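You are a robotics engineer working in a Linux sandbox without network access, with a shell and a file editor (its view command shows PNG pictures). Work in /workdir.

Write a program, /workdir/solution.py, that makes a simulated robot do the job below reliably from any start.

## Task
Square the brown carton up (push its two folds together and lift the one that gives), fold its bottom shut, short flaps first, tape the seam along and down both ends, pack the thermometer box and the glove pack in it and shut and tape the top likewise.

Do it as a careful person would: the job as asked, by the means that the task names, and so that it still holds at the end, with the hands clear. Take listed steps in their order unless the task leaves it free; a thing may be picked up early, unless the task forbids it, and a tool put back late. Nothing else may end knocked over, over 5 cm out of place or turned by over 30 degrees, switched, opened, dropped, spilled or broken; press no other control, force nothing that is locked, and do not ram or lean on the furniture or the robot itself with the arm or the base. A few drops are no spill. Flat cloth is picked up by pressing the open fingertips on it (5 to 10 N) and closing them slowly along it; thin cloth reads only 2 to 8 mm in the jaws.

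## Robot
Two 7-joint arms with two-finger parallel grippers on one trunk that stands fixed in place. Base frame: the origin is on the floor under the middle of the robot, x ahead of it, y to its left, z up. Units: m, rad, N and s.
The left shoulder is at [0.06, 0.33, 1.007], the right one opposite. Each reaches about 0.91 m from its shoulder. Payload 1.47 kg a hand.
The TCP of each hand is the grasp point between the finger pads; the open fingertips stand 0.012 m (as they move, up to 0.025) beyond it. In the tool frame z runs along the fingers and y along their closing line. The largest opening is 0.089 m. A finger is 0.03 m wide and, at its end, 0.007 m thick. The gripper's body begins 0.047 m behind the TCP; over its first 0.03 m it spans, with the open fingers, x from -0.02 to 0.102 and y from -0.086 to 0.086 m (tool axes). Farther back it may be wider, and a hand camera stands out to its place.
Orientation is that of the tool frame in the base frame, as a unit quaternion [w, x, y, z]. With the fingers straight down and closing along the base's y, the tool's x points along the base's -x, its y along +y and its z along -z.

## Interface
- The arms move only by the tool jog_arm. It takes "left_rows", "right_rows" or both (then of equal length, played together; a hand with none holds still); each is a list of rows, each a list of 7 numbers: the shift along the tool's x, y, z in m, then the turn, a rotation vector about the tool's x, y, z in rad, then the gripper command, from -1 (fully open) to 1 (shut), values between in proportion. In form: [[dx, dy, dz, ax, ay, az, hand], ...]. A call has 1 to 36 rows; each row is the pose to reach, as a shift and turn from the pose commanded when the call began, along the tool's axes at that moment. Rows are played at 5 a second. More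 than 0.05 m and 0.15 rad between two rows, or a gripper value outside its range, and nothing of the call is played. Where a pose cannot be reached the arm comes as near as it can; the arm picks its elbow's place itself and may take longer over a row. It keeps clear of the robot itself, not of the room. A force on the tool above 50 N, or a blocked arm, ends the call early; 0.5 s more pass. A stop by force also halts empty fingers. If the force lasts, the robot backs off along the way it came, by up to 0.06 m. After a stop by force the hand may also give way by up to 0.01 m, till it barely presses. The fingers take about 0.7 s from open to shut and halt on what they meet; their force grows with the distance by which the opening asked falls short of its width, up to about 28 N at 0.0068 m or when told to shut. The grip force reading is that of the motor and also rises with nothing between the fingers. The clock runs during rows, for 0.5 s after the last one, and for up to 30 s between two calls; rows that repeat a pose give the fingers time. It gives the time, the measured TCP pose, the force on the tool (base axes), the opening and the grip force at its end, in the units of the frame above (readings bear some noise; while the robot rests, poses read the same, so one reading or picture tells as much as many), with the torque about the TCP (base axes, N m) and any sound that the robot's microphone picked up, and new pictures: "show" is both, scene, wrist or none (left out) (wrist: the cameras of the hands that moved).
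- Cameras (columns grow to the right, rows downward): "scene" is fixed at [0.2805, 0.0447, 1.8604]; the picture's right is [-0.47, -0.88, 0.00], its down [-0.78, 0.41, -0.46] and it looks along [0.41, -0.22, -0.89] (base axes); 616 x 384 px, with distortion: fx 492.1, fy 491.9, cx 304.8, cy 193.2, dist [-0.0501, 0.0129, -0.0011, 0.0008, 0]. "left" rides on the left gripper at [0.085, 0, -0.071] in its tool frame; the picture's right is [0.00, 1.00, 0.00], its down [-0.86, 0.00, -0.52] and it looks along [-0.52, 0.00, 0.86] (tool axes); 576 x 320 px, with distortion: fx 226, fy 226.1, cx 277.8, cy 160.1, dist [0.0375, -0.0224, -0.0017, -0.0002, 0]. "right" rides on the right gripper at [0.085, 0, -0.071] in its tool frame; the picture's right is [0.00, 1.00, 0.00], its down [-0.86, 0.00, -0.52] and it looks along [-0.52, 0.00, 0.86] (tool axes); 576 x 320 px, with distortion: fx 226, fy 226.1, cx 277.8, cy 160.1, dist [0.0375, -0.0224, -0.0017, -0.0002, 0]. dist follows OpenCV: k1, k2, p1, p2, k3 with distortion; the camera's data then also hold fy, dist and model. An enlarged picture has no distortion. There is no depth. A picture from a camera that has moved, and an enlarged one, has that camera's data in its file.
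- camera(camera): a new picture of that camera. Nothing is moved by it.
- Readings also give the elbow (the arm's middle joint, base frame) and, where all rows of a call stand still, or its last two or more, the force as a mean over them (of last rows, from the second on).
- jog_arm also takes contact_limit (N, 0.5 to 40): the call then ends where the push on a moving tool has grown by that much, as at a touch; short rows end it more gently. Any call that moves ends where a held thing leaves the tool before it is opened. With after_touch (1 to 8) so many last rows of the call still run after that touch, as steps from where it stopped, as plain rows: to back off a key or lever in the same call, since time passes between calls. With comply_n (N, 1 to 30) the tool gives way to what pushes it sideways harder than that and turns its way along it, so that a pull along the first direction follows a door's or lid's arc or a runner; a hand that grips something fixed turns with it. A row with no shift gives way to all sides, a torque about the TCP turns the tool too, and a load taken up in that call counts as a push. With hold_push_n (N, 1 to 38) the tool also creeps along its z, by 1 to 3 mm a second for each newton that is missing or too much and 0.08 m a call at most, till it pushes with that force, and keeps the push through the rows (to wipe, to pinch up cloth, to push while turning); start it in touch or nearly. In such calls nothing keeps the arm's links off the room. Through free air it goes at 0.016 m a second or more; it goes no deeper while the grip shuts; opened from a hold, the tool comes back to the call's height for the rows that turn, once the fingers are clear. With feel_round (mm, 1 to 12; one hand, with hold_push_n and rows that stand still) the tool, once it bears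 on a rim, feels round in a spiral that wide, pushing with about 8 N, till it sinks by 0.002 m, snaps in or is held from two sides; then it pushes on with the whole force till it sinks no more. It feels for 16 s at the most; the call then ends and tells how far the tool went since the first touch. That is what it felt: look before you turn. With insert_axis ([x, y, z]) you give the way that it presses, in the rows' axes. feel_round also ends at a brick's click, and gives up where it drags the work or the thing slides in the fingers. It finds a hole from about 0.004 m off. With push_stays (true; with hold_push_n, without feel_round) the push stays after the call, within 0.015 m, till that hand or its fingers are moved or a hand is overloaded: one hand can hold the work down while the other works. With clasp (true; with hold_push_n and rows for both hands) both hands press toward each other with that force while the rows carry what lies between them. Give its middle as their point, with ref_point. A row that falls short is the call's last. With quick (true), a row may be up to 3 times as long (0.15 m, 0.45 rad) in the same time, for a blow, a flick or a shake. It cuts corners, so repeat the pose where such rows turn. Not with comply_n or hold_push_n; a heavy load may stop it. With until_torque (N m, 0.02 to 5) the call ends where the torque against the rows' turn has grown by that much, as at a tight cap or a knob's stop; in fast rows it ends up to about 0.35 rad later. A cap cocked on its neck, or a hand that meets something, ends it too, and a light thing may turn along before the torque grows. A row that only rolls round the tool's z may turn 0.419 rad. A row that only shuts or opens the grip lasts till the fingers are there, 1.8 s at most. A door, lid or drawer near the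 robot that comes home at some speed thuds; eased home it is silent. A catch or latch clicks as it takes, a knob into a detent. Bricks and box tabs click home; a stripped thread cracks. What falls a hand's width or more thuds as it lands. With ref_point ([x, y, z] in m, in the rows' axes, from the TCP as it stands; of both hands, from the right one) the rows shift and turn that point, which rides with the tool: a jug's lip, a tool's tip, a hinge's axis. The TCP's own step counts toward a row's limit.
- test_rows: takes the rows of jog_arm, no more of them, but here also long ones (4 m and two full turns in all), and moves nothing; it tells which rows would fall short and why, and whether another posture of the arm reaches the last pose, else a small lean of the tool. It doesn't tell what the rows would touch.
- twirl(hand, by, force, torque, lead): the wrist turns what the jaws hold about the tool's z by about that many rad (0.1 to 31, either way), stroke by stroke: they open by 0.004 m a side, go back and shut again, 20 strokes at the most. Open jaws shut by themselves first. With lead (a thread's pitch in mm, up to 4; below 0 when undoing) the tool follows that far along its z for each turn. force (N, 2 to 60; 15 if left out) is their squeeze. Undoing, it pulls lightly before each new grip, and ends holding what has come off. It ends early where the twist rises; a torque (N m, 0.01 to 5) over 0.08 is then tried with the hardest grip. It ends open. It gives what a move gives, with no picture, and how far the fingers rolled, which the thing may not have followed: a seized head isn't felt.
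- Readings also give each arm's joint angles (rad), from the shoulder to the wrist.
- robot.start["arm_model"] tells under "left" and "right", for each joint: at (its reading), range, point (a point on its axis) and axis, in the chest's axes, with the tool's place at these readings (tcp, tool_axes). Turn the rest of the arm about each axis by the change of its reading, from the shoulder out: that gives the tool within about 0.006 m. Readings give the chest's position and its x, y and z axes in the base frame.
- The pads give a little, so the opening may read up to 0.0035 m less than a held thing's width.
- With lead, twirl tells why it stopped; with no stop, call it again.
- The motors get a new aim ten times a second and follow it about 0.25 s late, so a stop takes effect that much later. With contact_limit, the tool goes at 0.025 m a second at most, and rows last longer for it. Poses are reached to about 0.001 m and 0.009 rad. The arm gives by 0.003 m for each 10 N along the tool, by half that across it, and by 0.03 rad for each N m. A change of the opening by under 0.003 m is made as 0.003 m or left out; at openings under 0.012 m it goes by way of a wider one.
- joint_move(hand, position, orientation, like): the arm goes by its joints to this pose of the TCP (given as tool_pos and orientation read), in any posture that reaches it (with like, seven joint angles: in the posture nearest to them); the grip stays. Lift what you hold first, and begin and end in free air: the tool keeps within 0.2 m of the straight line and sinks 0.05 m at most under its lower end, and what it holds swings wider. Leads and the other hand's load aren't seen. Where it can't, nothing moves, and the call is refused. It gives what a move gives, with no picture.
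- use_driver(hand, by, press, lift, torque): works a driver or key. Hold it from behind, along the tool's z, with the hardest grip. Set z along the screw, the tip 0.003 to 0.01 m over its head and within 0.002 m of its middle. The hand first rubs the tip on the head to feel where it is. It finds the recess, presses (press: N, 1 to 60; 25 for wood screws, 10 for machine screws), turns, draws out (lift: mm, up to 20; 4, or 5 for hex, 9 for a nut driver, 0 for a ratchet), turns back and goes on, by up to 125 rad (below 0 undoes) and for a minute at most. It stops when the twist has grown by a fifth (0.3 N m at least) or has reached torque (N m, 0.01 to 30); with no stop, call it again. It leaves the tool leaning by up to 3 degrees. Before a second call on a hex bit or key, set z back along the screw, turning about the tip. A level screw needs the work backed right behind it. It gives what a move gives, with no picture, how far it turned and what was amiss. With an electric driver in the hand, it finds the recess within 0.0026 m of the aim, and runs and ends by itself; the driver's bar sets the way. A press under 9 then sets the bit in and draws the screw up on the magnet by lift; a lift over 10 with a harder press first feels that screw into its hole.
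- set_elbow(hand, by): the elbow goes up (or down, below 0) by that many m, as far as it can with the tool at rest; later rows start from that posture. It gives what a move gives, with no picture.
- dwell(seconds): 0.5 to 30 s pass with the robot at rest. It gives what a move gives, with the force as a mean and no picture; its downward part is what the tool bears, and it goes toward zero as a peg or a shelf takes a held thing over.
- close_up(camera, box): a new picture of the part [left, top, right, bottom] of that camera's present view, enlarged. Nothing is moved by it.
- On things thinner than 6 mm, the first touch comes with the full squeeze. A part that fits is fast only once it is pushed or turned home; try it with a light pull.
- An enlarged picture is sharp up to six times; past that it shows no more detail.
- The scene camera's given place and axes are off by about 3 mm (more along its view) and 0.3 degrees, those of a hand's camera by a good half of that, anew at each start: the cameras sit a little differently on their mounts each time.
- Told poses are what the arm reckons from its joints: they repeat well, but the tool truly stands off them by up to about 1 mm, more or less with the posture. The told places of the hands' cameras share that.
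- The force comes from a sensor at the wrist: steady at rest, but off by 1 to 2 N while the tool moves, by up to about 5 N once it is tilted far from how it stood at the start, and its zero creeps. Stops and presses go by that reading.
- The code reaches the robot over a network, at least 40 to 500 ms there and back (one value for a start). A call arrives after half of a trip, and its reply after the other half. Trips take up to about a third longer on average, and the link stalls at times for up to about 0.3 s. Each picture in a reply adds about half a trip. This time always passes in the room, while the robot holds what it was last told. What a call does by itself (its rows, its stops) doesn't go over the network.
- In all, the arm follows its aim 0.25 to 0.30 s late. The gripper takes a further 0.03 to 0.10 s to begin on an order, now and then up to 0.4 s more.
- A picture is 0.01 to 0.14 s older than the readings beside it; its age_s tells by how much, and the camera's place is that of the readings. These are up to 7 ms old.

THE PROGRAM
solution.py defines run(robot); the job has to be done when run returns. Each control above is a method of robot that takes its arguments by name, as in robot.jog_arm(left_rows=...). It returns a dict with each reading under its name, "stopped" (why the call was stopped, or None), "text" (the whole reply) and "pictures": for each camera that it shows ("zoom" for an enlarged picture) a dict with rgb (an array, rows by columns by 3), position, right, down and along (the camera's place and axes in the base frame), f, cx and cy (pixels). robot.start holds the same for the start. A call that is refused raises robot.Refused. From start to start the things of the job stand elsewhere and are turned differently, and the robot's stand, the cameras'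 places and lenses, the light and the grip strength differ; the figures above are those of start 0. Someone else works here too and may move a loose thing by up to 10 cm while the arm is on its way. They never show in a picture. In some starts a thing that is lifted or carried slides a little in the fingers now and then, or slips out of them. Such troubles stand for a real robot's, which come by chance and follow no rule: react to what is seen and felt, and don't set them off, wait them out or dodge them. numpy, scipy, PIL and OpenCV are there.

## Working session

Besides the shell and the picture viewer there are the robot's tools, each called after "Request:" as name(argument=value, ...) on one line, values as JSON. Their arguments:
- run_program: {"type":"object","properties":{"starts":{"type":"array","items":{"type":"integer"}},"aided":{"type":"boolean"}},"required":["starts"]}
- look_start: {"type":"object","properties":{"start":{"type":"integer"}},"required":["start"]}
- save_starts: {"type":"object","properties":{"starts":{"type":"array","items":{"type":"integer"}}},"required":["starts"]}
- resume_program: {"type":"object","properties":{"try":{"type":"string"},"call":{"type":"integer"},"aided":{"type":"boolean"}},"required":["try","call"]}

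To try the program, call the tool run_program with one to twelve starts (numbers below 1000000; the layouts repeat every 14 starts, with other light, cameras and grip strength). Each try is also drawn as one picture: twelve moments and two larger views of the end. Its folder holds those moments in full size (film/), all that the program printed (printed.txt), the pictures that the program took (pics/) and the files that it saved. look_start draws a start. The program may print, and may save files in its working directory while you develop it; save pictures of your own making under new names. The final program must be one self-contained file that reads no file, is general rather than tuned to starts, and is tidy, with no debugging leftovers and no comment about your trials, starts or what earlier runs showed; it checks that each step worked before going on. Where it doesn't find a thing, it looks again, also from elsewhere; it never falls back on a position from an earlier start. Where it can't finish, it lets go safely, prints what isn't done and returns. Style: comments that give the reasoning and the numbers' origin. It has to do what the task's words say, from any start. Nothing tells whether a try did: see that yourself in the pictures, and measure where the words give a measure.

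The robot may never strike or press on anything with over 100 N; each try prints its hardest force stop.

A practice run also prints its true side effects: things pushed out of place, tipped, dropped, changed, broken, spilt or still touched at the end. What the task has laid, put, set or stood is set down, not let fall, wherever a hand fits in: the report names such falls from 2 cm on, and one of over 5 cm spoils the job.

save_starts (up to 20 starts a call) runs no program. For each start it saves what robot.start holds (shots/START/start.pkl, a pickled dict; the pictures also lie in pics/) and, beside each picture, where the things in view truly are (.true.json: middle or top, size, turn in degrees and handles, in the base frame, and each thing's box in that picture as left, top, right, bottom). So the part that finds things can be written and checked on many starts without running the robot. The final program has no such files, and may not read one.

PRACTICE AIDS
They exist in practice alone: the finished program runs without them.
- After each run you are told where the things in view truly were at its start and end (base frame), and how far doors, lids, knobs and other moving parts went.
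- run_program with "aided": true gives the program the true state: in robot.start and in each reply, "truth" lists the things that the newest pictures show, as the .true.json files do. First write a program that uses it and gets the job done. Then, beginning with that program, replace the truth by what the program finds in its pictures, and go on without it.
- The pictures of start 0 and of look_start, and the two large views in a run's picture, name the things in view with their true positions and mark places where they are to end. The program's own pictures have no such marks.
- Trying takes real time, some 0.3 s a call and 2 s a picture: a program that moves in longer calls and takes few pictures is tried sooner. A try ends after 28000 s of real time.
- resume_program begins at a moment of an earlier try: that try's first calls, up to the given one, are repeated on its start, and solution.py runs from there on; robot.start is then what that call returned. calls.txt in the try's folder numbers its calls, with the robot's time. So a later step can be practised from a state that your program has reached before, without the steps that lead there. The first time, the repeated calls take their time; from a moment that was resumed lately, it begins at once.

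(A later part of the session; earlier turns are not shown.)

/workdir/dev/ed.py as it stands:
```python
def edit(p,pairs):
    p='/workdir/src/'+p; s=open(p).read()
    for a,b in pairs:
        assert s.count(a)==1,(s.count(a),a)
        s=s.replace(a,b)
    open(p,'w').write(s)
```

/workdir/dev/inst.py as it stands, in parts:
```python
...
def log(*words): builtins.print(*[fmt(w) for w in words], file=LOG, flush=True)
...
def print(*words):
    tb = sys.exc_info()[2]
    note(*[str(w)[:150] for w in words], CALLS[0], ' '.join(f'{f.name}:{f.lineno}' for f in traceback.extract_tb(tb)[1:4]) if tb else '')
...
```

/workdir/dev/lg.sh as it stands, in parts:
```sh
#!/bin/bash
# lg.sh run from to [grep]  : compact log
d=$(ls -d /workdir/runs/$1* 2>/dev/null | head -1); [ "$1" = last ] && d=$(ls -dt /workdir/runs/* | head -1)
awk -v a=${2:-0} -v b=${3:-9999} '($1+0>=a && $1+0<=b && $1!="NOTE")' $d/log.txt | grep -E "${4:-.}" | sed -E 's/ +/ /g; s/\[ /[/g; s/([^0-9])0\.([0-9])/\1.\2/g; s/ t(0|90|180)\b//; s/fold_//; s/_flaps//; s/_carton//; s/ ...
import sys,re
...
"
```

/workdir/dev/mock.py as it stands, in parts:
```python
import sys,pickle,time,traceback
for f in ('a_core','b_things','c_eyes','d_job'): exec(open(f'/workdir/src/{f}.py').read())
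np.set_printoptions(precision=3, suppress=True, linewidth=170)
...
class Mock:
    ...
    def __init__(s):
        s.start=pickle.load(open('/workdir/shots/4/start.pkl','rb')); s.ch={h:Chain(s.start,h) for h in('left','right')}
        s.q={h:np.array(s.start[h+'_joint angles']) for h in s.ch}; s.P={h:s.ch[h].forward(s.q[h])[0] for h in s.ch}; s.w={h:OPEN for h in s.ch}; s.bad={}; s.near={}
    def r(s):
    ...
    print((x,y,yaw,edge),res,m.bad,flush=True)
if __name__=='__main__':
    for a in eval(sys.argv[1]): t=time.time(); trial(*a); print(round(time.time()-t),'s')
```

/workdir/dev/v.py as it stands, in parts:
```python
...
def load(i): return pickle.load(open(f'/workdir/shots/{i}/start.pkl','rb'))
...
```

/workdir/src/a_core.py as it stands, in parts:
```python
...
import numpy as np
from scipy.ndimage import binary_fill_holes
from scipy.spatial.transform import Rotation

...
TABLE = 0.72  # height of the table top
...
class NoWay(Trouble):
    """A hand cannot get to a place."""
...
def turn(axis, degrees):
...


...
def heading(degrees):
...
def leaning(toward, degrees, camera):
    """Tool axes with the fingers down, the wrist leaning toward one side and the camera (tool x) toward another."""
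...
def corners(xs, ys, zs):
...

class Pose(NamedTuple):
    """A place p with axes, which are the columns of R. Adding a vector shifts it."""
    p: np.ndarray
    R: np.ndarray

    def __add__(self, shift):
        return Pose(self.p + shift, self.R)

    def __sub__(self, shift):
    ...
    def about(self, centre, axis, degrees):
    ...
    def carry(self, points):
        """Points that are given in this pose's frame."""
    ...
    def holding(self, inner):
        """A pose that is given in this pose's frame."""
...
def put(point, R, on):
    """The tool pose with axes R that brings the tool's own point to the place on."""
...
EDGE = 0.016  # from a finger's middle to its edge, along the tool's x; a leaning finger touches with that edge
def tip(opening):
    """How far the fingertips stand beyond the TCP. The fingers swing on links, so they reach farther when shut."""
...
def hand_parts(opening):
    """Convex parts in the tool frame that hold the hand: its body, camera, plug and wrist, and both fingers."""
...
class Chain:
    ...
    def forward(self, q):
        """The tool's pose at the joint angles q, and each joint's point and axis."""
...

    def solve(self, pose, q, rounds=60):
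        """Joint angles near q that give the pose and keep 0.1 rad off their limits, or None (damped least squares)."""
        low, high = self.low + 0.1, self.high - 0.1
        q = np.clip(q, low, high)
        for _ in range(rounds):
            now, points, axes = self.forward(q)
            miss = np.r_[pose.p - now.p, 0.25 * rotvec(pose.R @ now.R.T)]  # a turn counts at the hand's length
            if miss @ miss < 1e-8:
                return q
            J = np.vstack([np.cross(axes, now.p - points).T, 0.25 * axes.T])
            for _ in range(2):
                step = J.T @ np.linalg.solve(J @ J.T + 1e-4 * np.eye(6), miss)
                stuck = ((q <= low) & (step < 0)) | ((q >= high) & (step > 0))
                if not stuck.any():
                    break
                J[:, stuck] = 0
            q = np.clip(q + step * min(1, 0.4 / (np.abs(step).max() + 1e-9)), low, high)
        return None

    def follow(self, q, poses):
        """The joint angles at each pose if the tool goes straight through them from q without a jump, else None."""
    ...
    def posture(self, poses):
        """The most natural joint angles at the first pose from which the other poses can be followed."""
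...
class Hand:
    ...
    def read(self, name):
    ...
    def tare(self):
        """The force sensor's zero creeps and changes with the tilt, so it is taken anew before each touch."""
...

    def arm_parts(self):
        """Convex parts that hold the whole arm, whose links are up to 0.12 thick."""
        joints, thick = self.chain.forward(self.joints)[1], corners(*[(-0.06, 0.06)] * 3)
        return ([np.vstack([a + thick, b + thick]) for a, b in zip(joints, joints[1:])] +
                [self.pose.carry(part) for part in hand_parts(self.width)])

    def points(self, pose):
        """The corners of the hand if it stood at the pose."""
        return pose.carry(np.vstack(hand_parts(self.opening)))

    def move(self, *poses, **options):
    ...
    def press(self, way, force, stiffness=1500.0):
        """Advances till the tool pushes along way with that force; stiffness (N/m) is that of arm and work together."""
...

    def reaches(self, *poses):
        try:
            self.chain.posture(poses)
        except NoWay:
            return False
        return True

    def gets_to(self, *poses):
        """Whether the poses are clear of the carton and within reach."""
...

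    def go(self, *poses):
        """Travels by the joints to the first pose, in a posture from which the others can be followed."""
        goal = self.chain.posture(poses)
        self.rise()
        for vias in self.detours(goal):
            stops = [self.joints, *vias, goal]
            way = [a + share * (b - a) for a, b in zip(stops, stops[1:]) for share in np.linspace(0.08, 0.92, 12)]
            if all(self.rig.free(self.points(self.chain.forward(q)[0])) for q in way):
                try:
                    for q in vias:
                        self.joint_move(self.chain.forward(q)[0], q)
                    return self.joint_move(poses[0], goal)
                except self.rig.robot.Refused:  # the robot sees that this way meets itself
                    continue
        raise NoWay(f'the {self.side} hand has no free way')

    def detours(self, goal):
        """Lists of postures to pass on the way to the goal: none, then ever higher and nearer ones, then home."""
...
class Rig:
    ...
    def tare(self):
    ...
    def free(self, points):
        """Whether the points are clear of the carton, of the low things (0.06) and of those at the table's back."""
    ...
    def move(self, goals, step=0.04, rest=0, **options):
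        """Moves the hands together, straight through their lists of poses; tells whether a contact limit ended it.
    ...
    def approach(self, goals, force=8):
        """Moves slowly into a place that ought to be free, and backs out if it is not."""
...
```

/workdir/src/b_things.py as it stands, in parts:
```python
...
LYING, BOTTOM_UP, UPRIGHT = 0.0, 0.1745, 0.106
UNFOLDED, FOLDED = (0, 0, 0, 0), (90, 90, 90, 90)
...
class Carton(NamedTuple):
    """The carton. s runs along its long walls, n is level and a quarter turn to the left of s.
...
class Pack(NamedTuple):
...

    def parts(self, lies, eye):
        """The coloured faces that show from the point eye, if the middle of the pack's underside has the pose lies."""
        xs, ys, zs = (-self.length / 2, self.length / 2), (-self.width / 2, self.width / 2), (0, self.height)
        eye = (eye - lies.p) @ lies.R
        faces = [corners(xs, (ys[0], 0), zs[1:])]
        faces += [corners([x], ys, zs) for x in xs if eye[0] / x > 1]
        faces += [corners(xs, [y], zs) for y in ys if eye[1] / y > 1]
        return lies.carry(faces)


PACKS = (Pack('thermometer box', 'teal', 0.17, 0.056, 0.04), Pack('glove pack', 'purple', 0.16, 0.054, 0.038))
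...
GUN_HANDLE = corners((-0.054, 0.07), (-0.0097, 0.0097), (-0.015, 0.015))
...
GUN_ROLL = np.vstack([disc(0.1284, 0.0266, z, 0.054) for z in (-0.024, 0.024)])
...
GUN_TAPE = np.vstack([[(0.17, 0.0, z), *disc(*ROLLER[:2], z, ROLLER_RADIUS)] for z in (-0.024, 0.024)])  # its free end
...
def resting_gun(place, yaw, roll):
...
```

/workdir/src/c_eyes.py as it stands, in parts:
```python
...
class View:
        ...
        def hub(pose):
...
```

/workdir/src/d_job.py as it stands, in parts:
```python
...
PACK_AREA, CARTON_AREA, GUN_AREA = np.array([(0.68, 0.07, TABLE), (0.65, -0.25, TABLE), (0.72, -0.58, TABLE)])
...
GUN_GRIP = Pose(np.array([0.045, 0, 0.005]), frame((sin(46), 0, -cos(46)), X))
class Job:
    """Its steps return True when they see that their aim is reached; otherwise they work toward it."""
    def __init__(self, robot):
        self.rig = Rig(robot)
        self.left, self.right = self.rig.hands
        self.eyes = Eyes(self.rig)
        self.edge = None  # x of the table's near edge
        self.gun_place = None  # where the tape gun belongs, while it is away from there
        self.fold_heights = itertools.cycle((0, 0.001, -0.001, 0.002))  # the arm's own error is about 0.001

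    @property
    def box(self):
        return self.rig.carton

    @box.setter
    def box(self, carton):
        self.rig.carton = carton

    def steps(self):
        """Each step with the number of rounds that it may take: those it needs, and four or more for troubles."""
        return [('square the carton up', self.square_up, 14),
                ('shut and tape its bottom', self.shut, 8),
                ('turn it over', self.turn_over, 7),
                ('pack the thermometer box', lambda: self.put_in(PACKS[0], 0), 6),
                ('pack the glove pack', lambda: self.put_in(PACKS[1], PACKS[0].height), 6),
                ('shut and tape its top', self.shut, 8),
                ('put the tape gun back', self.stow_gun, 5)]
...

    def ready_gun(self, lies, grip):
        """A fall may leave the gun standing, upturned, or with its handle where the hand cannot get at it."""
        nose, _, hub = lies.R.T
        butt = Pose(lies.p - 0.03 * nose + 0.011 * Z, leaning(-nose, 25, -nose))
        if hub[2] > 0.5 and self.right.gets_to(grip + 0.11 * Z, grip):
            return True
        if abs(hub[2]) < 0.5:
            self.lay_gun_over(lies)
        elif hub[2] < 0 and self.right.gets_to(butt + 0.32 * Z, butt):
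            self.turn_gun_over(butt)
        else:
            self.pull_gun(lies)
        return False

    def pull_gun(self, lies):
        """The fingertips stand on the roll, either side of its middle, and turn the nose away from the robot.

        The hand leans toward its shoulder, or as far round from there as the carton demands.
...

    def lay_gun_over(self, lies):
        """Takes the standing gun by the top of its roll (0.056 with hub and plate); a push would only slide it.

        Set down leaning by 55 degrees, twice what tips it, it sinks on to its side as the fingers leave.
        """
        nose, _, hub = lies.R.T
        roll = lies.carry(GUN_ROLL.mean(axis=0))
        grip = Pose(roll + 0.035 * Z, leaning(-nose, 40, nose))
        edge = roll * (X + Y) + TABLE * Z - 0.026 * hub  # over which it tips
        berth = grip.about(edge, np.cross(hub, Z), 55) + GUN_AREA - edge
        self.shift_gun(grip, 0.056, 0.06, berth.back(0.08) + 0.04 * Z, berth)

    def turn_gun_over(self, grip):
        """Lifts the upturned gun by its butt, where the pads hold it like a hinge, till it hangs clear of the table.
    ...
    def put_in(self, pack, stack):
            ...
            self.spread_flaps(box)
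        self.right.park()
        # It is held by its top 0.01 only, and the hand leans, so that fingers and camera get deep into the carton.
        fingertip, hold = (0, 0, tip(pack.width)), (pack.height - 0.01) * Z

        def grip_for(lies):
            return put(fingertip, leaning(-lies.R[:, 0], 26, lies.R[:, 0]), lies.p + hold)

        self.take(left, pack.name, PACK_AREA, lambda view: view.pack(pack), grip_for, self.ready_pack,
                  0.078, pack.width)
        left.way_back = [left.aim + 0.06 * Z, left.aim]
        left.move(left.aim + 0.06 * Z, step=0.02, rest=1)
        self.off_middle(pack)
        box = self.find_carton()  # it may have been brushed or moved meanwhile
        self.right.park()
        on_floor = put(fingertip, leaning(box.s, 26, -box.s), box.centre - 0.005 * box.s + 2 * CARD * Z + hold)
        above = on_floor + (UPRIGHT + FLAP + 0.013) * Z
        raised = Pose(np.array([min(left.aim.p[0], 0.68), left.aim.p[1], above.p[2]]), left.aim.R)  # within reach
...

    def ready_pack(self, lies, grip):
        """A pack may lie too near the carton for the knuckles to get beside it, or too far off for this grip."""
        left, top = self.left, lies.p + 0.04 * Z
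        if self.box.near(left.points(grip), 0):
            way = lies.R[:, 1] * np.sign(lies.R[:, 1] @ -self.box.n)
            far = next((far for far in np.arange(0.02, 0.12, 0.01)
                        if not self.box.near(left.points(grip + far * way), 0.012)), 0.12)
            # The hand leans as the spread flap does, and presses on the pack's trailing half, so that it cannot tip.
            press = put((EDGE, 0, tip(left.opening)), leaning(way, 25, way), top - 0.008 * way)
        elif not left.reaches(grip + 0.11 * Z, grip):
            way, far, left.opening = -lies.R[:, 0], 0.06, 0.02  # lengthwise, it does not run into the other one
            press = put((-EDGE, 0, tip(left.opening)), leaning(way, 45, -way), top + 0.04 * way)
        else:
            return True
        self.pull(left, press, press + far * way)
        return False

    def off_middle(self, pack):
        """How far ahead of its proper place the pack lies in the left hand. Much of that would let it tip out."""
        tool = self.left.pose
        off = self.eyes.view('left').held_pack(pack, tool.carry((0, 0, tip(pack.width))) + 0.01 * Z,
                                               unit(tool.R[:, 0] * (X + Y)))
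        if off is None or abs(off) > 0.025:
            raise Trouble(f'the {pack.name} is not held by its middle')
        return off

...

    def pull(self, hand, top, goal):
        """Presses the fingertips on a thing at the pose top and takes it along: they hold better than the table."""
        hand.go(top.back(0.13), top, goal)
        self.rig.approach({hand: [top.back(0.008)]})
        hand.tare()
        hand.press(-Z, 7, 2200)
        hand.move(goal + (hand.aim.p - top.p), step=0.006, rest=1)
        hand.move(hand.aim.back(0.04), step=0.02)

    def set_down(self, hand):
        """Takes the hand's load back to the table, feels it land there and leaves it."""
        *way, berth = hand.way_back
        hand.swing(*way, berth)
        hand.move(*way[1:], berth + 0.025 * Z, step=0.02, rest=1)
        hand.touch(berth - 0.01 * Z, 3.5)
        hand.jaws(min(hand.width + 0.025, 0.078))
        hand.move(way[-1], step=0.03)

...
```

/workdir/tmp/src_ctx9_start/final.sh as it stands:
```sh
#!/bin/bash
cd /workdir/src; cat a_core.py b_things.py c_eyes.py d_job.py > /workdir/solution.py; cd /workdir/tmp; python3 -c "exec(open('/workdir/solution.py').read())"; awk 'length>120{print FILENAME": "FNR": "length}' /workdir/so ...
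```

```bash
cd /workdir; dev/lg.sh 076_start151 372 416 | grep -v TAPE | cut -c1-210; grep "meet the robot" runs/076_start151/printed.txt | cut -c1-50;  echo; dev/lg.sh 076_start153 152 180 "Gun|gun" | head -8
```

```text
372 tape:1283 [0,0,0]0 [0,0,8]22 bB90 bT90 fB90 fT90 lB90 lT90 rT90 sk87 Th(.597,-.184,.747,-24,0) Gl(.597,-.185,.786,-23,0) Gun(.645,-.191,.980,-95,86) C[.594 -.181 .772] y-24
373 tape:1283 [0,0,0]0 [0,0,8]22 
374 tape:1283 [0,0,0]0 [0,0,8]22 
375 tape:1283 [0,0,0]0 [0,0,8]22 
376 tape:1284 [0,0,0]0 [0,0,8]22 
377 tape:1286 [0,0,3]0 [0,0,8]22 Gun(.644,-.191,.980,-95,86)
378 tape:1287 [5,-1,11]0 [0,0,8]22 Gun(.644,-.191,.980,-94,86)
379 tape:1287 [6,-1,14]0 [0,0,8]22 Th(.598,-.184,.747,-24,0) Gl(.597,-.185,.786,-24,0)
380 tape:1287 [7,-2,17]0 [0,0,8]22 Gun(.644,-.191,.980,-93,86)
381 tape:1291 [7,-2,17]0 [0,0,6]22 Gun(.488,-.121,.975,-31,87) C[.594 -.182 .772] rrrr
382 tape:1291 [7,-1,17]0 [0,0,1]22 Gun(.439,-.098,.967,-31,87) r
383 tape:1293 [7,-1,17]0 [0,0,0]22 Gun(.417,-.087,.943,-31,87)
384 tape:1296 [7,-1,17]0 [0,0,0]22 Gun(.424,-.091,.943,-31,87)
385 tape:1296 [3,0,16]0 [4,0,0]22 Th(.599,-.185,.747,-24,0) Gl(.599,-.186,.786,-24,0) Gun(.429,-.093,.941,-31,87) C[.596 -.182 .772] snap, r
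386 tape:1296 [3,0,16]0 [4,0,0]23 Gun(.431,-.093,.940,-31,86) C[.596 -.183 .772]
387 tape:1296 [2,0,16]0 [4,0,0]23 Th(.599,-.185,.747,-23,0) Gl(.599,-.186,.786,-23,0) Gun(.433,-.094,.940,-31,86) r
388 tape:1296 [2,0,15]0 [4,1,0]23 Th(.600,-.185,.747,-23,0) Gun(.434,-.094,.939,-31,86)
389 tape:1296 [2,0,15]0 [4,0,0]24 Gun(.435,-.095,.939,-31,86)
390 tape:1296 [2,0,15]0 [5,1,1]24 Gun(.436,-.095,.938,-31,86)
391 tape:1296 [2,0,15]0 [5,1,0]24 Gun(.437,-.095,.938,-31,86)
392 tape:1296 [1,0,15]0 [5,0,1]25 Gun(.438,-.096,.937,-31,85)
393 tape:1298 [-5,-1,13]0 [4,1,1]22 Th(.612,-.183,.747,-19,0) Gl(.612,-.184,.786,-19,0) Gun(.439,-.100,.905,-36,84) C[.608 -.181 .772] y-20 snap
394 release:1495 [0,0,0]0 [1,0,0]22 Th(.615,-.184,.747,-20,0) Gl(.614,-.185,.786,-20,0) Gun(.440,-.100,.905,-36,84) C[.611 -.182 .772]
395 let_go:1504 [0,0,0]0 [1,0,0]22 Th(.616,-.184,.747,-20,0) Gl(.615,-.185,.786,-20,0) Gun(.440,-.100,.906,-36,84) C[.612 -.182 .772]
396 let_go:1504 [0,0,0]0 [0,0,0]22 Gl(.616,-.185,.786,-20,0) C[.613 -.182 .772]
397 set_down:1482 [0,0,0]0 [0,0,0]22 
398 find:911 [0,0,0]0 [0,0,4]89  thud
399 find:911 [0,0,0]0 [0,0,4]89 
400 SEE 41 right carton [.614 -.183] y159.8 sk93 d.11 [44, 88, 43, 88] | bB90 bT90 fB90 fT90 lB90 lT90 rT90 sk87 C[.613 -.182 .772] y-20
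401 sealed:1077 [0,0,0]0 [0,0,4]89 
403 sealed:1079 [0,0,0]0 [0,0,4]89 
403 SEE 42 right carton [.613 -.182] y159.6 sk93 d.11 [47, 88, 43, 88] | bT90 lT90 sk87 C[.613 -.182 .772] y-20
404 sealed:1077 [0,0,0]89 [0,0,4]89 
405 sealed:1077 [0,0,0]89 [0,0,4]89 bB90 fB90 fT90 lB90 rT90
407 sealed:1079 [0,0,0]89 [0,0,4]89 
407 SEE 43 left carton [.614 -.184] y159.8 sk93 d.11 [36, 88, 37, 88] | bT90 lT90 sk87 C[.613 -.182 .772] y-20
408 take:1452 [0,0,0]89 [0,0,4]89 rT90
409 SEE 44 right gun None
410 take:1452 [0,0,0]89 [0,0,4]89 bB90 fT90 lT90
411 SEE 45 right gun None
412 take:1452 [0,0,0]89 [0,0,4]89 F[.635 -.114 .772]
413 SEE 46 right gun None
414 take:1452 [0,0,0]89 [0,0,4]89 bT90 lT90 sk87 C[.613 -.182 .772]
415 SEE 47 scene gun None
416 set_down:1482 [0,0,0]89 [0,0,4]89 rT90
While trying to shut and tape its top: right hand 
While letting go with the right hand: right hand o

152 fetch_gun:1170 [2,-1,12]41 [0,0,-4]22 bB90 fB90 lB90 rB90 sk87 Th(.783,-.018,.740,-6,0) Gl(.729,.118,.739,-26,0) Gun(.767,-.546,.899,18,0)
153 tape:1255 [1,0,6]40 [0,0,0]0 bB86 fB87 lB90 rB90 sk87 Th(.783,-.018,.740,-6,0) Gl(.729,.118,.739,-26,0) Gun(.998,-.313,.747,-57,176) STOP  21 (right hand): the held thing lef
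154 tape:1255 [2,-1,16]42 [0,0,0]0 bB90 fB90 lB90 rB90 sk87 Th(.783,-.018,.740,-6,0) Gl(.729,.118,.739,-26,0) Gun(.999,-.313,.747,-57,176)
155 release:1495 [-1,1,4]40 [0,0,0]0 bB75 fB77 lB89 rB89 sk88 Th(.783,-.018,.740,-6,0) Gl(.729,.118,.739,-26,0) Gun(.999,-.313,.747,-57,176)
156 let_go:1504 [0,0,0]40 [0,0,0]0 bB52 fB52 lB88 rB88 sk88 Th(.783,-.018,.740,-6,0) Gl(.729,.118,.739,-26,0) Gun(.999,-.313,.747,-57,176) STOP  3 (left hand): the held thing left
157 let_go:1504 [0,0,0]40 [0,0,0]0 bB52 fB52 lB88 rB88 sk88 Th(.783,-.018,.740,-6,0) Gl(.729,.118,.739,-26,0) Gun(.999,-.313,.747,-57,176)
158 let_go:1504 [0,1,0]40 [0,0,0]0 bB52 fB52 lB88 rB88 sk88 Th(.783,-.018,.740,-6,0) Gl(.729,.118,.739,-26,0) Gun(.999,-.313,.747,-57,176)
166 right_flap:1150 [0,0,0]40 [0,2,6]0 bB74 bT-2 fB52 lB88 rB89 sk88 Th(.783,-.018,.740,-6,0) Gl(.729,.118,.739,-26,0) Gun(.999,-.313,.747,-57,176) C[.624 -.174 .841] y155
```

```bash
cd /workdir; dev/lg.sh 076_start155 228 306 | grep -v TAPE | cut -c1-200 | uniq -f4
```

```text
228 find:911 [0,0,0]0 [-2,-2,-1]89 bB90 fB90 lB90 rB90 sk88 Th(.790,-.027,.740,3,0) Gl(.735,.070,.739,-7,0) C[.605 -.184 .772] y-21
229 find:911 [0,0,0]0 [-2,-2,0]89 
231 SEE 19 right carton [.61 -.18] y158.9 sk89 d.11 [6, 1, -1, 6] | bB90 fB90 lB90 rB90 sk88 C[.605 -.184 .772] y-21
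232 find:911 [0,0,0]0 [-2,-2,0]89 
233 SEE 20 right carton [.607 -.185] y158.6 sk92 d.11 [1, 3, 2, 5] | bB90 fB90 lB90 rB90 sk88 C[.605 -.184 .772] y-21
234 spread:1438 [0,0,0]0 [-2,-1,0]0 
235 spread:1438 [0,0,0]0 [-1,-1,0]0 Gun(.789,-.554,.749,31,0)
236 spread:1438 [0,0,0]0 [-2,-1,0]0 
239 spread:1441 [1,5,5]0 [-1,-7,3]0 bT-52 fT-48 y-22
240 spread:1442 [0,0,0]0 [-2,-1,0]0 bT-24 fT-22 Gun(.789,-.554,.749,31,0) C[.605 -.183 .772]
241 put_in:1369 [0,0,0]0 [-3,-2,0]0 
244 SEE 21 left pack [.772 -.03 .72 ] y2.9 | [.79 -.027 .74 ] 3.
245 take:1463 [0,0,0]78 [-2,-2,0]0 
246 take:1463 [0,0,0]78 [-2,-2,0]0 bB90 rB90
247 SEE 22 left pack [.79 -.025 .72 ] y2.9 | [.79 -.027 .74 ] 3.
248 take:1458 [0,0,0]78 [-2,-2,0]0 Th(.832,-.068,.740,2,0)
249 take:1459 [1,0,2]78 [-2,-1,0]0 Th(.849,-.084,.740,2,0) STOP  16 (left hand): the force on the to
250 take:1461 [0,-1,2]78 [-2,-1,0]0 
251 take:1462 [0,0,0]78 [-1,-1,0]0 bT-24 F[.629 -.115 .772]
252 take:1463 [0,0,0]78 [-1,-1,0]0 
253 SEE 23 left pack [.85 -.081 .72 ] y1.8 | [.849 -.084 .74 ] 2.
254 let_go:1504 [0,0,0]20 [-2,-1,0]0 
255 let_go:1504 [0,0,0]20 [-2,-1,0]0 C[.605 -.183 .772]
256 find:911 [0,0,0]20 [-2,-1,0]89 
257 find:911 [0,0,0]20 [-1,-2,0]89 bB90 fB90 fT-22 lB90 rB90
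258 SEE 24 right carton [.607 -.182] y158.7 sk92 d.11 [-18, 0, -24, 4] | bB90 bT-24 fB90 fT-22 lB90 rB90 sk88 C[.605 -.183 .772] y-22
259 put_in:1369 [0,0,0]20 [-2,-2,0]89 
261 take:1452 [0,0,0]89 [-2,-2,0]89 fB90 fT-22 lB90
262 SEE 25 left pack None
263 take:1452 [0,0,0]89 [-2,-1,0]89 
264 SEE 26 left pack None
265 take:1452 [0,0,0]89 [-2,-2,0]89 bB90 lB90 rB90
266 SEE 27 left pack [.827 -.087 .72 ] y1.5 | [.849 -.084 .74 ] 2.
267 pull:1472 [0,0,0]20 [-2,-2,0]89 
268 pull:1472 [1,-3,7]19 [-2,-1,0]89 fT-21 C[.603 -.19 .772] y-23
269 pull:1473 [0,0,0]20 [-2,-1,0]89 fT-22 C[.611 -.222 .808] y-35 t42
270 pull:1475 [0,0,0]20 [-2,-1,0]89 C[.611 -.22 .808] y-36 t40
271 pull:1475 [0,0,0]20 [-2,-1,0]89 C[.611 -.22 .809] t39
272 pull:1475 [2,0,3]20 [-2,-2,0]89 
273 pull:1475 [1,0,4]20 [-2,-1,0]89 Th(.850,-.085,.740,2,0) C[.617 -.212 .809] t32
274 pull:1475 [2,0,6]20 [-1,-2,0]89 
276 pull:1476 [-1,0,6]20 [-2,-2,0]89 bT-23 Th(.791,-.087,.740,2,0) C[.588 -.219 .808] y-28 t30
277 pull:1477 [0,0,0]20 [-2,-1,0]89 Th(.785,-.085,.740,2,0) C[.584 -.22 .808] y-26 t28
278 take:1467 [0,0,-1]89 [-1,-1,0]89 bT-24 fT-20 C[.59 -.208 .808] y-25 t22
279 take:1467 [0,0,0]89 [-2,-1,0]89 
280 SEE 28 left pack [.777 -.078 .72 ] y-6.0 | [.785 -.085 .74 ] 2.
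281 let_go:1504 [0,0,0]78 [-2,-1,0]89 
282 let_go:1504 [0,0,0]78 [-1,-1,0]89 fB90 rB90
283 find:911 [0,0,0]78 [-1,-1,0]89 fT-20
284 SEE 29 right carton [.603 -.181] y154.9 sk91 d.11 [0, -1, -16, 0] | bB90 bT-24 fB90 fT-20 lB90 rB90 sk88 C[.59 -.208 .808] y-25 t22
285 spread:1438 [0,0,0]78 [-2,-2,0]0 
286 spread:1438 [0,0,0]78 [-1,-1,1]0 Gun(.789,-.554,.749,31,0)
287 spread:1438 [0,0,0]0 [-1,-1,0]0 
289 spread:1439 [0,0,0]0 [-2,-1,0]0 Gun(.789,-.554,.749,31,0) C[.588 -.21 .808] t25
290 spread:1440 [0,-1,-1]0 [-2,-1,1]0 bT-26 fT-18 C[.59 -.206 .807] t21 STOP  9 (right hand): the force on the to
291 spread:1440 [0,0,-1]0 [-2,-1,0]0 bT-24 C[.588 -.21 .808] t25
292 let_go:1504 [0,0,0]0 [-2,-1,0]0 C[.587 -.212 .808] t26
293 let_go:1504 [0,0,0]0 [-2,-1,0]0 C[.59 -.205 .807] t21
294 let_go:1504 [0,0,0]0 [-2,-1,0]0 
297 find:911 [0,0,0]0 [-1,-1,0]89 fT-18
298 SEE 30 right carton [.609 -.174] y153.7 sk89 d.11 [4, -4, -22, 1] | bB90 bT-24 fB90 fT-18 lB90 rB90 sk88 C[.59 -.205 .807] y-25 t21
299 spread:1438 [0,0,0]0 [-1,-2,-1]0 
300 spread:1438 [0,0,0]0 [-2,-1,0]0 Gun(.789,-.554,.749,31,0)
301 spread:1438 [0,0,0]0 [-2,-1,0]0 
302 spread:1439 [0,0,0]0 [-2,-2,0]0 bT-19 C[.581 -.223 .806] t19
303 spread:1440 [0,0,0]0 [-1,-1,1]0 bT-24 C[.584 -.218 .804] t14 STOP  9 (right hand): the force on the to
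304 spread:1440 [0,-1,0]0 [-2,-1,0]0 C[.582 -.222 .806] t17
305 let_go:1504 [0,0,0]0 [-2,-1,0]0 Gun(.789,-.554,.749,31,0) t18
306 let_go:1504 [0,0,0]0 [-2,-1,0]0 bT-23 fT-16 C[.59 -.205 .799] t7
```

```bash
cd /workdir; cat > tmp/mv.py <<'E'
import glob,re,numpy as np,os
n=0
for d in sorted(glob.glob('/workdir/runs/0[5-9]*')):
    if not os.path.exists(d+'/log.txt'): continue
    L=open(d+'/log.txt').read().split('\n')
    if len(L)<300 or 'Th(' not in ''.join(L): continue
    n+=1; last={}; out=[]
    for l in L:
        m=re.match(r'(\d+) (\w+):\d+ \S+\](\d+) \S+\](\d+)',l)
        if not m: continue
        cur={k:np.array([float(x) for x in v.split(',')]) for k,v in re.findall(r'(Th|Gl|Gun)\(([^)]*)\)',l)}
        c=re.search(r'C\[\s*(\S+)\s+(\S+)\s+(\S+?)\s*\] y(\S+)',l)
        if c: cur['C']=np.array([float(x) for x in c.groups()])
        for k,v in cur.items():
            if k in last and np.linalg.norm(v[:2]-last[k][:2])>0.018 and abs(v[2]-last[k][2])<0.004 and v[2]<(0.76 if k!='C' else 0.85) and 'STOP  ' not in l and 'left the' not in l and not (k=='C' and m[2] in('drag','push_folds','set_square','flip')) and m[2]!='pull' and not(k!='C' and 0.744<v[2]<0.748):
                out.append(f'{m[1]} {m[2]} {k}{last[k][[0,1,3]].round(3).tolist()}->{v[[0,1,3]].round(3).tolist()}'+(' other %s'%last.get({'Th':'Gl','Gl':'Th'}[k])[[0,1,3]].tolist() if k in('Th','Gl') else ''))
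            last[k]=v
    if out: print(os.path.basename(d),' | '.join(out)[:330])
print(n)
E
python3 tmp/mv.py; grep -n "meet the robot" runs/076_start151/log.txt | cut -c1-100; sed -n 392,398p runs/076_start151/calls.txt; ls runs/076_start151 runs/076_start151/film
```

```text
054_start105 230 take Th[0.728, 0.04, 4.0]->[0.669, 0.042, 5.0] other [0.642, 0.145, -11.0] | 239 put_in C[0.604, -0.191, -24.0]->[0.566, -0.18, -28.0]
057_start116 234 pull_clear Th[0.649, 0.009, 4.0]->[0.647, 0.037, 4.0] other [0.721, 0.098, 6.0]
057_start120 284 put_in C[0.606, -0.188, -23.0]->[0.564, -0.246, -49.0]
058_start124 18 push_folds Th[0.717, -0.015, -2.0]->[0.783, 0.035, -3.0] other [0.607, 0.127, 5.0]
058_start127 249 take Th[0.79, -0.027, 3.0]->[0.731, -0.035, 3.0] other [0.735, 0.07, -7.0] | 250 take Th[0.731, -0.035, 3.0]->[0.703, -0.039, 3.0] other [0.735, 0.07, -7.0] | 281 pull_clear Th[0.704, -0.036, 5.0]->[0.701, 0.001, 4.0] other [0.735, 0.07, -7.0]
058_start131 321 take Th[0.73, 0.013, -6.0]->[0.789, 0.007, -5.0] other [0.664, 0.148, -27.0]
059_start130 285 pull_clear Th[0.649, 0.009, 4.0]->[0.649, 0.036, 4.0] other [0.721, 0.098, 6.0]
059_start138 254 pull_clear Th[0.717, -0.011, -4.0]->[0.719, 0.008, -4.0] other [0.607, 0.127, 5.0]
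076_start151 282 take Gl[0.759, 0.149, -15.0]->[0.702, 0.134, -17.0] other [0.6, -0.185, -24.0]
076_start155 248 take Th[0.79, -0.027, 3.0]->[0.832, -0.068, 2.0] other [0.735, 0.07, -7.0] | 249 take Th[0.832, -0.068, 2.0]->[0.849, -0.084, 2.0] other [0.735, 0.07, -7.0] | 302 spread_flaps C[0.59, -0.205, -25.0]->[0.581, -0.223, -25.0]
65
434:NOTE While trying to shut and tape its top: right hand out of reach, approached as far as the ar
439:NOTE While letting go with the right hand: right hand out of reach, approached as far as the arm
392 938.1 s jog_arm
393 940.9 s jog_arm
394 942.6 s jog_arm
395 944.1 s jog_arm
396 946.2 s joint_move
397 947.2 s jog_arm
398 950.1 s jog_arm
runs/076_start151:
calls.txt
film
film.png
log.txt
looks.pkl
pics
printed.txt
solution.py

runs/076_start151/film:
00_0s.png
01_35s.png
02_90s.png
03_139s.png
04_197s.png
05_312s.png
06_437s.png
07_685s.png
08_810s.png
09_950s.png
10_1064s.png
11_1103s.png
```

```bash
cd /workdir; dev/lg.sh 076_start151 340 372 "Gun|gun" | cut -c1-170
```

```text
340 right_flap:1160 [2,-2,11]42 [0,0,0]0 bB90 bT89 fB90 fT90 lB90 lT90 rB90 rT90 sk87 Th(.597,-.183,.747,-24,0) Gl(.597,-.184,.786,-24,0) Gun(.728,-.607,.749,-6,0) C[.594
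341 right_flap:1160 [3,-3,13]42 [0,0,0]0 
342 right_flap:1163 [4,-3,13]42 [0,0,0]0 
343 take:1452 [3,-2,13]42 [0,0,0]88 
344 take:1452 [3,-2,13]42 [0,0,0]88 
345 SEE 37 right gun [.632 -.616 .749] y-5.9 | [[.633 -.615 .749]] -6.
346 take:1463 [3,-2,13]42 [0,0,0]60 
347 take:1463 [3,-2,13]42 [0,0,0]60 
348 SEE 38 right gun [.635 -.616 .749] y-5.8 | [[.633 -.615 .749]] -6.
349 take:1458 [3,-2,12]42 [0,0,0]60 
350 take:1459 [3,-2,12]42 [0,0,0]60 
351 take:1459 [3,-2,13]42 [0,0,0]22 Gun(.729,-.608,.749,-6,0)
352 fetch_gun:1170 [3,-2,13]42 [0,0,-4]22 Gun(.726,-.608,.865,-6,15)
353 tape:1255 [2,-2,12]42 [0,0,-4]22 Gun(.718,-.361,.954,59,105)
354 tape:1257 [4,-3,14]42 [0,0,-4]22 Gl(.597,-.185,.786,-24,0)
355 SEE 39 right held_gun [.006 0. .003] rot-20.7
356 tape:1264 [4,-2,14]42 [0,0,-4]22 Gun(.771,-.244,.908,-98,85)
357 SEE 40 right held_gun [.001 .002 .007] rot-20.2
358 tape:1264 [4,-2,14]42 [0,0,-4]22 Gun(.760,-.243,.912,-98,85)
359 tape:1268 [4,-2,14]42 [0,0,0]22 Gun(.754,-.240,.912,-97,85)
360 tape:1268 [4,-3,14]42 [-2,0,0]22 Th(.597,-.184,.747,-24,0) Gun(.749,-.237,.912,-80,85)
361 tape:1268 [4,-3,14]42 [-3,0,0]22 Gun(.747,-.237,.913,-73,85)
362 tape:1268 [4,-3,14]42 [-5,0,0]22 Gun(.745,-.236,.914,-69,85) r
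363 tape:1268 [4,-2,14]42 [-5,0,0]22 Gun(.744,-.236,.914,-67,85)
364 tape:1268 [4,-3,14]42 [-5,0,0]22 Gun(.744,-.236,.914,-65,85)
365 tape:1270 [4,-2,14]42 [-5,0,0]23 Gun(.743,-.236,.959,-66,85) snap, rr
366 tape:1271 [4,-3,14]41 [-2,0,5]22 bT90 Gun(.730,-.229,.981,-76,85) r
367 tape:1273 [3,-3,13]41 [-2,0,8]22 Gun(.730,-.230,.980,-76,85)
368 tape:1275 [3,-2,13]41 [-1,0,9]22 Gl(.597,-.185,.786,-23,0) Gun(.644,-.190,.980,-83,86) rr
369 tape:1280 [0,0,0]40 [0,0,3]22 Gun(.643,-.189,.980,-89,86) STOP  4 (left hand): the held thing left
370 tape:1280 [0,0,0]40 [0,0,8]22 Gun(.645,-.191,.980,-95,86)
371 tape:1282 [0,0,0]0 [0,0,8]22 Gun(.644,-.191,.980,-94,86)
372 tape:1283 [0,0,0]0 [0,0,8]22 Gun(.645,-.191,.980,-95,86)
```

```bash
cd /workdir; grep -h held_gun runs/05[7-9]*/log.txt runs/07[06]*/log.txt | python3 -c "
import sys,re,numpy as np
A=[];N=0
for l in sys.stdin:
    m=re.search(r'\[(.*)\] rot(\S+)',l)
    if m: A.append([*map(float,m[1].split()),float(m[2])])
    else: N+=1
A=np.array(A); print(len(A),N); print(np.percentile(A,[0,1,5,50,95,99,100],axis=0).round(4)); print(A[(np.abs(A[:,3])>4.5)|(np.abs(A[:,0])>.008)])"; grep -l -E "rot-?([5-9]|[1-9][0-9])\." runs/05[7-9]*/log.txt runs/07[06]*/log.txt; python3 -c "import scipy; print(scipy.__version__)"
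```

```text
183 1
[[-7.00e-03 -4.00e-03 -4.00e-03 -2.07e+01]
 [-5.20e-03 -3.00e-03 -3.00e-03 -9.54e+00]
 [-2.00e-03 -1.00e-03 -2.00e-03 -5.08e+00]
 [ 0.00e+00  0.00e+00  1.00e-03 -2.40e+00]
 [ 2.00e-03  3.00e-03  3.00e-03 -5.10e-01]
 [ 3.00e-03  3.00e-03  5.00e-03  3.36e-01]
 [ 6.00e-03  3.00e-03  7.00e-03  6.00e-01]]
[[-2.00e-03 -0.00e+00  1.00e-03 -4.70e+00]
 [-4.00e-03 -1.00e-03  1.00e-03 -5.40e+00]
 [-7.00e-03 -0.00e+00  2.00e-03 -7.20e+00]
 [-6.00e-03  0.00e+00  5.00e-03 -5.40e+00]
 [-4.00e-03 -0.00e+00  3.00e-03 -5.30e+00]
 [-4.00e-03 -0.00e+00  4.00e-03 -5.10e+00]
 [-1.00e-03  0.00e+00  1.00e-03 -5.20e+00]
 [-1.00e-03  0.00e+00  2.00e-03 -4.90e+00]
 [-4.00e-03  1.00e-03  1.00e-03 -5.40e+00]
 [-3.00e-03  1.00e-03  1.00e-03 -5.30e+00]
 [ 6.00e-03  0.00e+00  3.00e-03 -2.07e+01]
 [ 1.00e-03  2.00e-03  7.00e-03 -2.02e+01]]
runs/058_start131/log.txt
runs/059_start131/log.txt
runs/076_start144/log.txt
runs/076_start146/log.txt
runs/076_start151/log.txt
1.16.1
```

```bash
cd /workdir/src; cat > /tmp/e.py <<'E'
exec(open('/workdir/dev/ed.py').read())
def cut(f,a,b,new):
    s=open(f).read(); i=s.index(a); j=s.index(b,i); open(f,'w').write(s[:i]+new+s[j:])
edit('a_core.py',[
("from scipy.ndimage import binary_fill_holes\n","from scipy.linalg import block_diag\nfrom scipy.ndimage import binary_fill_holes\nfrom scipy.optimize import nnls\n"),
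("class Pose(NamedTuple):",'''def gap(a, b):
    """The distance between the convex hulls of two sets of points: the least by which their weighted means differ."""
    sums = 100 * block_diag(np.ones(len(a)), np.ones(len(b)))  # each set's weights have to add up to one
    return nnls(np.vstack([np.hstack([a.T, -b.T]), sums]), [0, 0, 0, 100, 100])[1]


class Pose(NamedTuple):'''),
('''    def solve(self, pose, q, rounds=60):''','''    def links(self, q):
        """Convex parts that hold the links, which are up to 0.12 thick."""
        joints, thick = self.forward(q)[1], corners(*[(-0.06, 0.06)] * 3)
        return [np.vstack([a + thick, b + thick]) for a, b in zip(joints, joints[1:])]

    def solve(self, pose, q, rounds=60):''')])
cut('a_core.py','    def arm_parts(self):','    def points(self, pose):','''    def arm_parts(self):
        return self.chain.links(self.joints) + [self.pose.carry(part) for part in hand_parts(self.width)]

''')
cut('a_core.py','    def reaches(self','    def go(self','''    def gets_to(self, *poses, others=()):
        """Whether the arm can follow the poses, and touches neither the carton nor other convex things there."""
        def clear(parts):
            carton = self.rig.carton.parts().reshape(-1, 3)
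            return all(gap(part, carton) > 0.006 and all(gap(part, other) > 0.001 for other in others) for part in parts)

        try:
            return (clear(pose.carry(part) for pose in poses for part in hand_parts(self.opening)) and
                    all(clear(self.chain.links(q)) for q in self.chain.follow(self.chain.posture(poses), poses)))
        except NoWay:
            return False

''')
edit('b_things.py',[('''    def parts(self, lies, eye):
        """The coloured faces that show from the point eye, if the middle of the pack's underside has the pose lies."""
        xs, ys, zs = (-self.length / 2, self.length / 2), (-self.width / 2, self.width / 2), (0, self.height)
''','''    @property
    def spans(self):
        """Its extent in its own frame, which has the origin in the middle of its underside."""
        return (-self.length / 2, self.length / 2), (-self.width / 2, self.width / 2), (0, self.height)

    def parts(self, lies, eye):
        """The coloured faces that show from the point eye, if the pack has the pose lies."""
        xs, ys, zs = self.spans
''')])
cut('d_job.py','    def ready_gun(','    def lay_gun_over(','''    def ready_gun(self, lies, grip):
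        """A fall may leave the gun standing, upturned, or with its handle where the hand cannot get at it."""
        right, (nose, _, hub) = self.right, lies.R.T
        butt = Pose(lies.p - 0.03 * nose + 0.011 * Z, leaning(-nose, 25, -nose))
        if hub[2] > 0.5 and right.gets_to(grip + 0.11 * Z, grip):
            return True
        if abs(hub[2]) < 0.5:
            self.lay_gun_over(lies)
        elif hub[2] < 0 and right.gets_to(butt + 0.32 * Z, butt):
            self.turn_gun_over(butt)
        else:  # standing on either side of the hub, the fingertips can also turn the nose away from the robot
            top, right.opening = lies.carry(GUN_ROLL.mean(axis=0)) + 0.027 * Z, 0.08
            angle = np.clip(-np.degrees(np.arctan2(nose[1], nose[0])), -35, 35)
            self.pull(right, [top], (GUN_AREA - top) * (X + Y), angle)
        return False

''')
cut('d_job.py','    def ready_pack(','    def off_middle(','''    def ready_pack(self, pack, lies, grip):
        """A pack may lie out of reach, or so near the carton or the other pack that the hand has no room beside it.

        It is then pulled to the nearest place that has room, and that it gets to without running into them.
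        """
        left, own = self.left, lies.carry(corners(*pack.spans))
        others = [seen.carry(corners(*other.spans)) for other in PACKS
                  if other != pack and (seen := self.eyes.latest.pack(other))]
        if left.gets_to(grip + 0.11 * Z, grip, others=others):
            return True
        for far, angle in itertools.product(np.arange(0.02, 0.16, 0.02), range(0, 360, 30)):
            way = heading(angle)
            swept = np.vstack([own + 0.015 * way, own + far * way])
            if (all(gap(swept, thing) > 0.002 for thing in (self.box.parts().reshape(-1, 3), *others)) and
                    all(left.gets_to(pose + 0.11 * Z, pose, others=others)
                        for pose in (grip + (far - 0.01) * way, grip + far * way))):
                # Pressed a little behind its middle, it cannot tip. Its near end is easier to reach.
                top, left.opening = lies.p + pack.height * Z - 0.008 * way, 0.02
                self.pull(left, [top, top - 0.055 * lies.R[:, 0]], far * way)
                return False
        raise NoWay(f'there is no room for gripping the {pack.name}')

''')
cut('d_job.py','    def pull(self','    def set_down(','''    def pull(self, hand, points, shift, angle=0):
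        """Presses the fingertips on a thing at one of the points and takes it along: they hold better than the table.

        The hand leans toward its shoulder, or as far round from there as the carton demands.
        """
        for point, aside, lean in itertools.product(points, (0, 25, -25, 50, -50, 75, -75), (40, 25, 60)):
            side = turn(Z, aside) @ (hand.chain.points[0] - point) * (X + Y)
            top = put((-EDGE, 0, tip(hand.opening)), leaning(side, lean, -side), point)
            goal = top.about(point, Z, angle) + shift
            if hand.gets_to(top + 0.1 * Z, top, goal):
                break
        else:
            raise NoWay('a thing lies out of reach')
        hand.go(top + 0.1 * Z, top, goal)
        self.rig.approach({hand: [top + 0.008 * Z]})
        hand.tare()
        hand.press(-Z, 7, 2200)
        hand.move(goal + (hand.aim.p - top.p), step=0.006, rest=1)
        hand.move(hand.aim + 0.03 * Z, step=0.02)

''')
edit('d_job.py',[("""grip_for, self.ready_pack,
                  0.078, pack.width)""","""grip_for,
                  lambda lies, grip: self.ready_pack(pack, lies, grip), 0.078, pack.width)""")])
E
python3 /tmp/e.py; cd ../tmp; cat > cov.py <<'E'
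import sys,pickle,time
for f in ('a_core','b_things','c_eyes','d_job'): exec(open(f'/workdir/src/{f}.py').read())
from multiprocessing import Pool
class R:
    class Refused(Exception): pass
    start=pickle.load(open('/workdir/shots/4/start.pkl','rb'))
class Done(Exception): pass
def mk(box):
    j=Job(R); j.box=box
    for h in j.rig.hands:
        def go(*poses,h=h):
            q=h.chain.posture(poses); j.poses=poses
            # can it get there from home?
            j.rig.readings[h.side+'_joint angles']=h.chain.posture([h.home])
            for vias in h.detours(q):
                stops=[h.joints,*vias,q]; way=[a+s*(b-a) for a,b in zip(stops,stops[1:]) for s in np.linspace(.08,.92,12)]
                if all(j.rig.free(h.points(h.chain.forward(x)[0])) for x in way): raise Done
            raise NoWay('noway')
        h.go=go
    return j
def pack(a):
    x,y,yaw,cx,other=a
    j=mk(Carton(np.array([cx,-.187,TABLE]),156,UPRIGHT,90,(-24,0,-24,0))); P=PACKS[0]
    lies=Pose(np.array([x,y,TABLE]),turn(Z,yaw)); O=other and Pose(np.array([*other[:2],TABLE]),turn(Z,other[2]))
    own=lies.carry(corners(*P.spans))
    if gap(own,j.box._replace(flaps=UNFOLDED).parts().reshape(-1,3))<.005 or (O and gap(own,O.carry(corners(*PACKS[1].spans)))<.003): return ' #'
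    class V:
        def pack(s,p): return O
    j.eyes.latest=V(); j.left.opening=.078
    grip=put((0,0,tip(P.width)),leaning(-lies.R[:,0],26,lies.R[:,0]),lies.p+.03*Z)
    try:
        j.ready_pack(P,lies,grip)
        try: j.left.go(grip+.11*Z,grip)
        except Done: return ' .'
    except Done: return '%2d'%round(100*np.linalg.norm(j.poses[2].p-j.poses[1].p))
    except NoWay as e: return ' '+{'no':'W','th':'N','a ':'R'}[str(e)[:2]]
def gun(a):
    x,y,yaw,roll,deck=a
    j=mk(Carton(np.array([.605,-.187,TABLE]),155,deck,90,(45,88,45,88))); lies=resting_gun(np.array([x,y,0])-.1*heading(yaw),yaw,roll)
    if min(gap(lies.carry(p),j.box.parts().reshape(-1,3)) for p in (GUN_HANDLE,GUN_ROLL,GUN_TAPE))<.001: return ' #'
    j.right.opening=.06; grip=lies.holding(GUN_GRIP)
    try:
        j.ready_gun(lies,grip)
        try: j.right.go(grip+.11*Z,grip)
        except Done: return ' .'
    except Done: return ' p' if len(j.poses)==3 and abs(j.poses[2].p[2]-j.poses[1].p[2])<.01 else ' t'
    except NoWay as e: return ' '+{'no':'W','th':'N','a ':'R'}[str(e)[:2]]
def grid(f,xs,ys,*variants):
    with Pool() as p: r=p.map(f,[(x,y,*v) for x in xs for v in variants for y in ys],1)
    print(variants,ys[0],ys[-1]); n=len(ys)
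    for i,x in enumerate(xs): print('%.2f'%x,' |'.join(''.join(r[(i*len(variants)+k)*n:][:n]) for k in range(len(variants))),flush=True)
if __name__=='__main__':
    t=time.time()
    if sys.argv[1]=='p': grid(pack,np.arange(.89,.55,-.04),np.arange(.21,-.13,-.03),(3,.605,None),(-20,.635,None),(3,.605,(.735,.07,-7)))
    if sys.argv[1]=='g':
        for roll in (0,180): grid(gun,np.arange(.97,.55,-.06),np.arange(-.15,-.8,-.1),*[(yaw,roll,BOTTOM_UP) for yaw in (0,60,-60,120,-120,180)])
    print(time.time()-t)
E
nproc; OMP_NUM_THREADS=1 OPENBLAS_NUM_THREADS=1 timeout 560 python3 cov.py p
```

```text
2
((3, 0.605, None), (-20, 0.635, None), (3, 0.605, (0.735, 0.07, -7))) 0.21 -0.11999999999999997
0.89  W W W W W W W10101216 N | W W W W W W W 8101012 R | W W W # # # # N N N N N
0.85  . . . . 2 4 4 6 6 81212 | . . . . . 2 4 4 6 61012 | . . . # # # # N N 8 N12
0.81  . . . . . . . 2 4 61014 | . . . . . . . . 2 4 8 R | . . . # # # # 4 N N N N
0.77  . . . . . . . . 4 610 # | . . . . . . . . . 4 6 R | . . . # # # # N N N N #
0.73  . . . . . . . . 4 8 # # | . . . . . . . . 4 6 R # | . . 2 # # # # # N N # #
0.69  . . . . . . . 4 610 # # | . . . . . . . . 4 6 # # | . . 2 # # # # N N N # #
0.65  . . . . . . . 4 6 # # # | . . . . . . . 2 6 R # # | . . . # # # #1412 # # #
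0.61  . . . . . . . 4 8 # # # | . . . . . . . 2 6 # # # | . . . # # # #1010 # # #
0.57  . . . . . . 2 4 6 # # # | . . . . . . . . 4 # # # | . . . # # # # 4 6 # # #
485.194904088974
```

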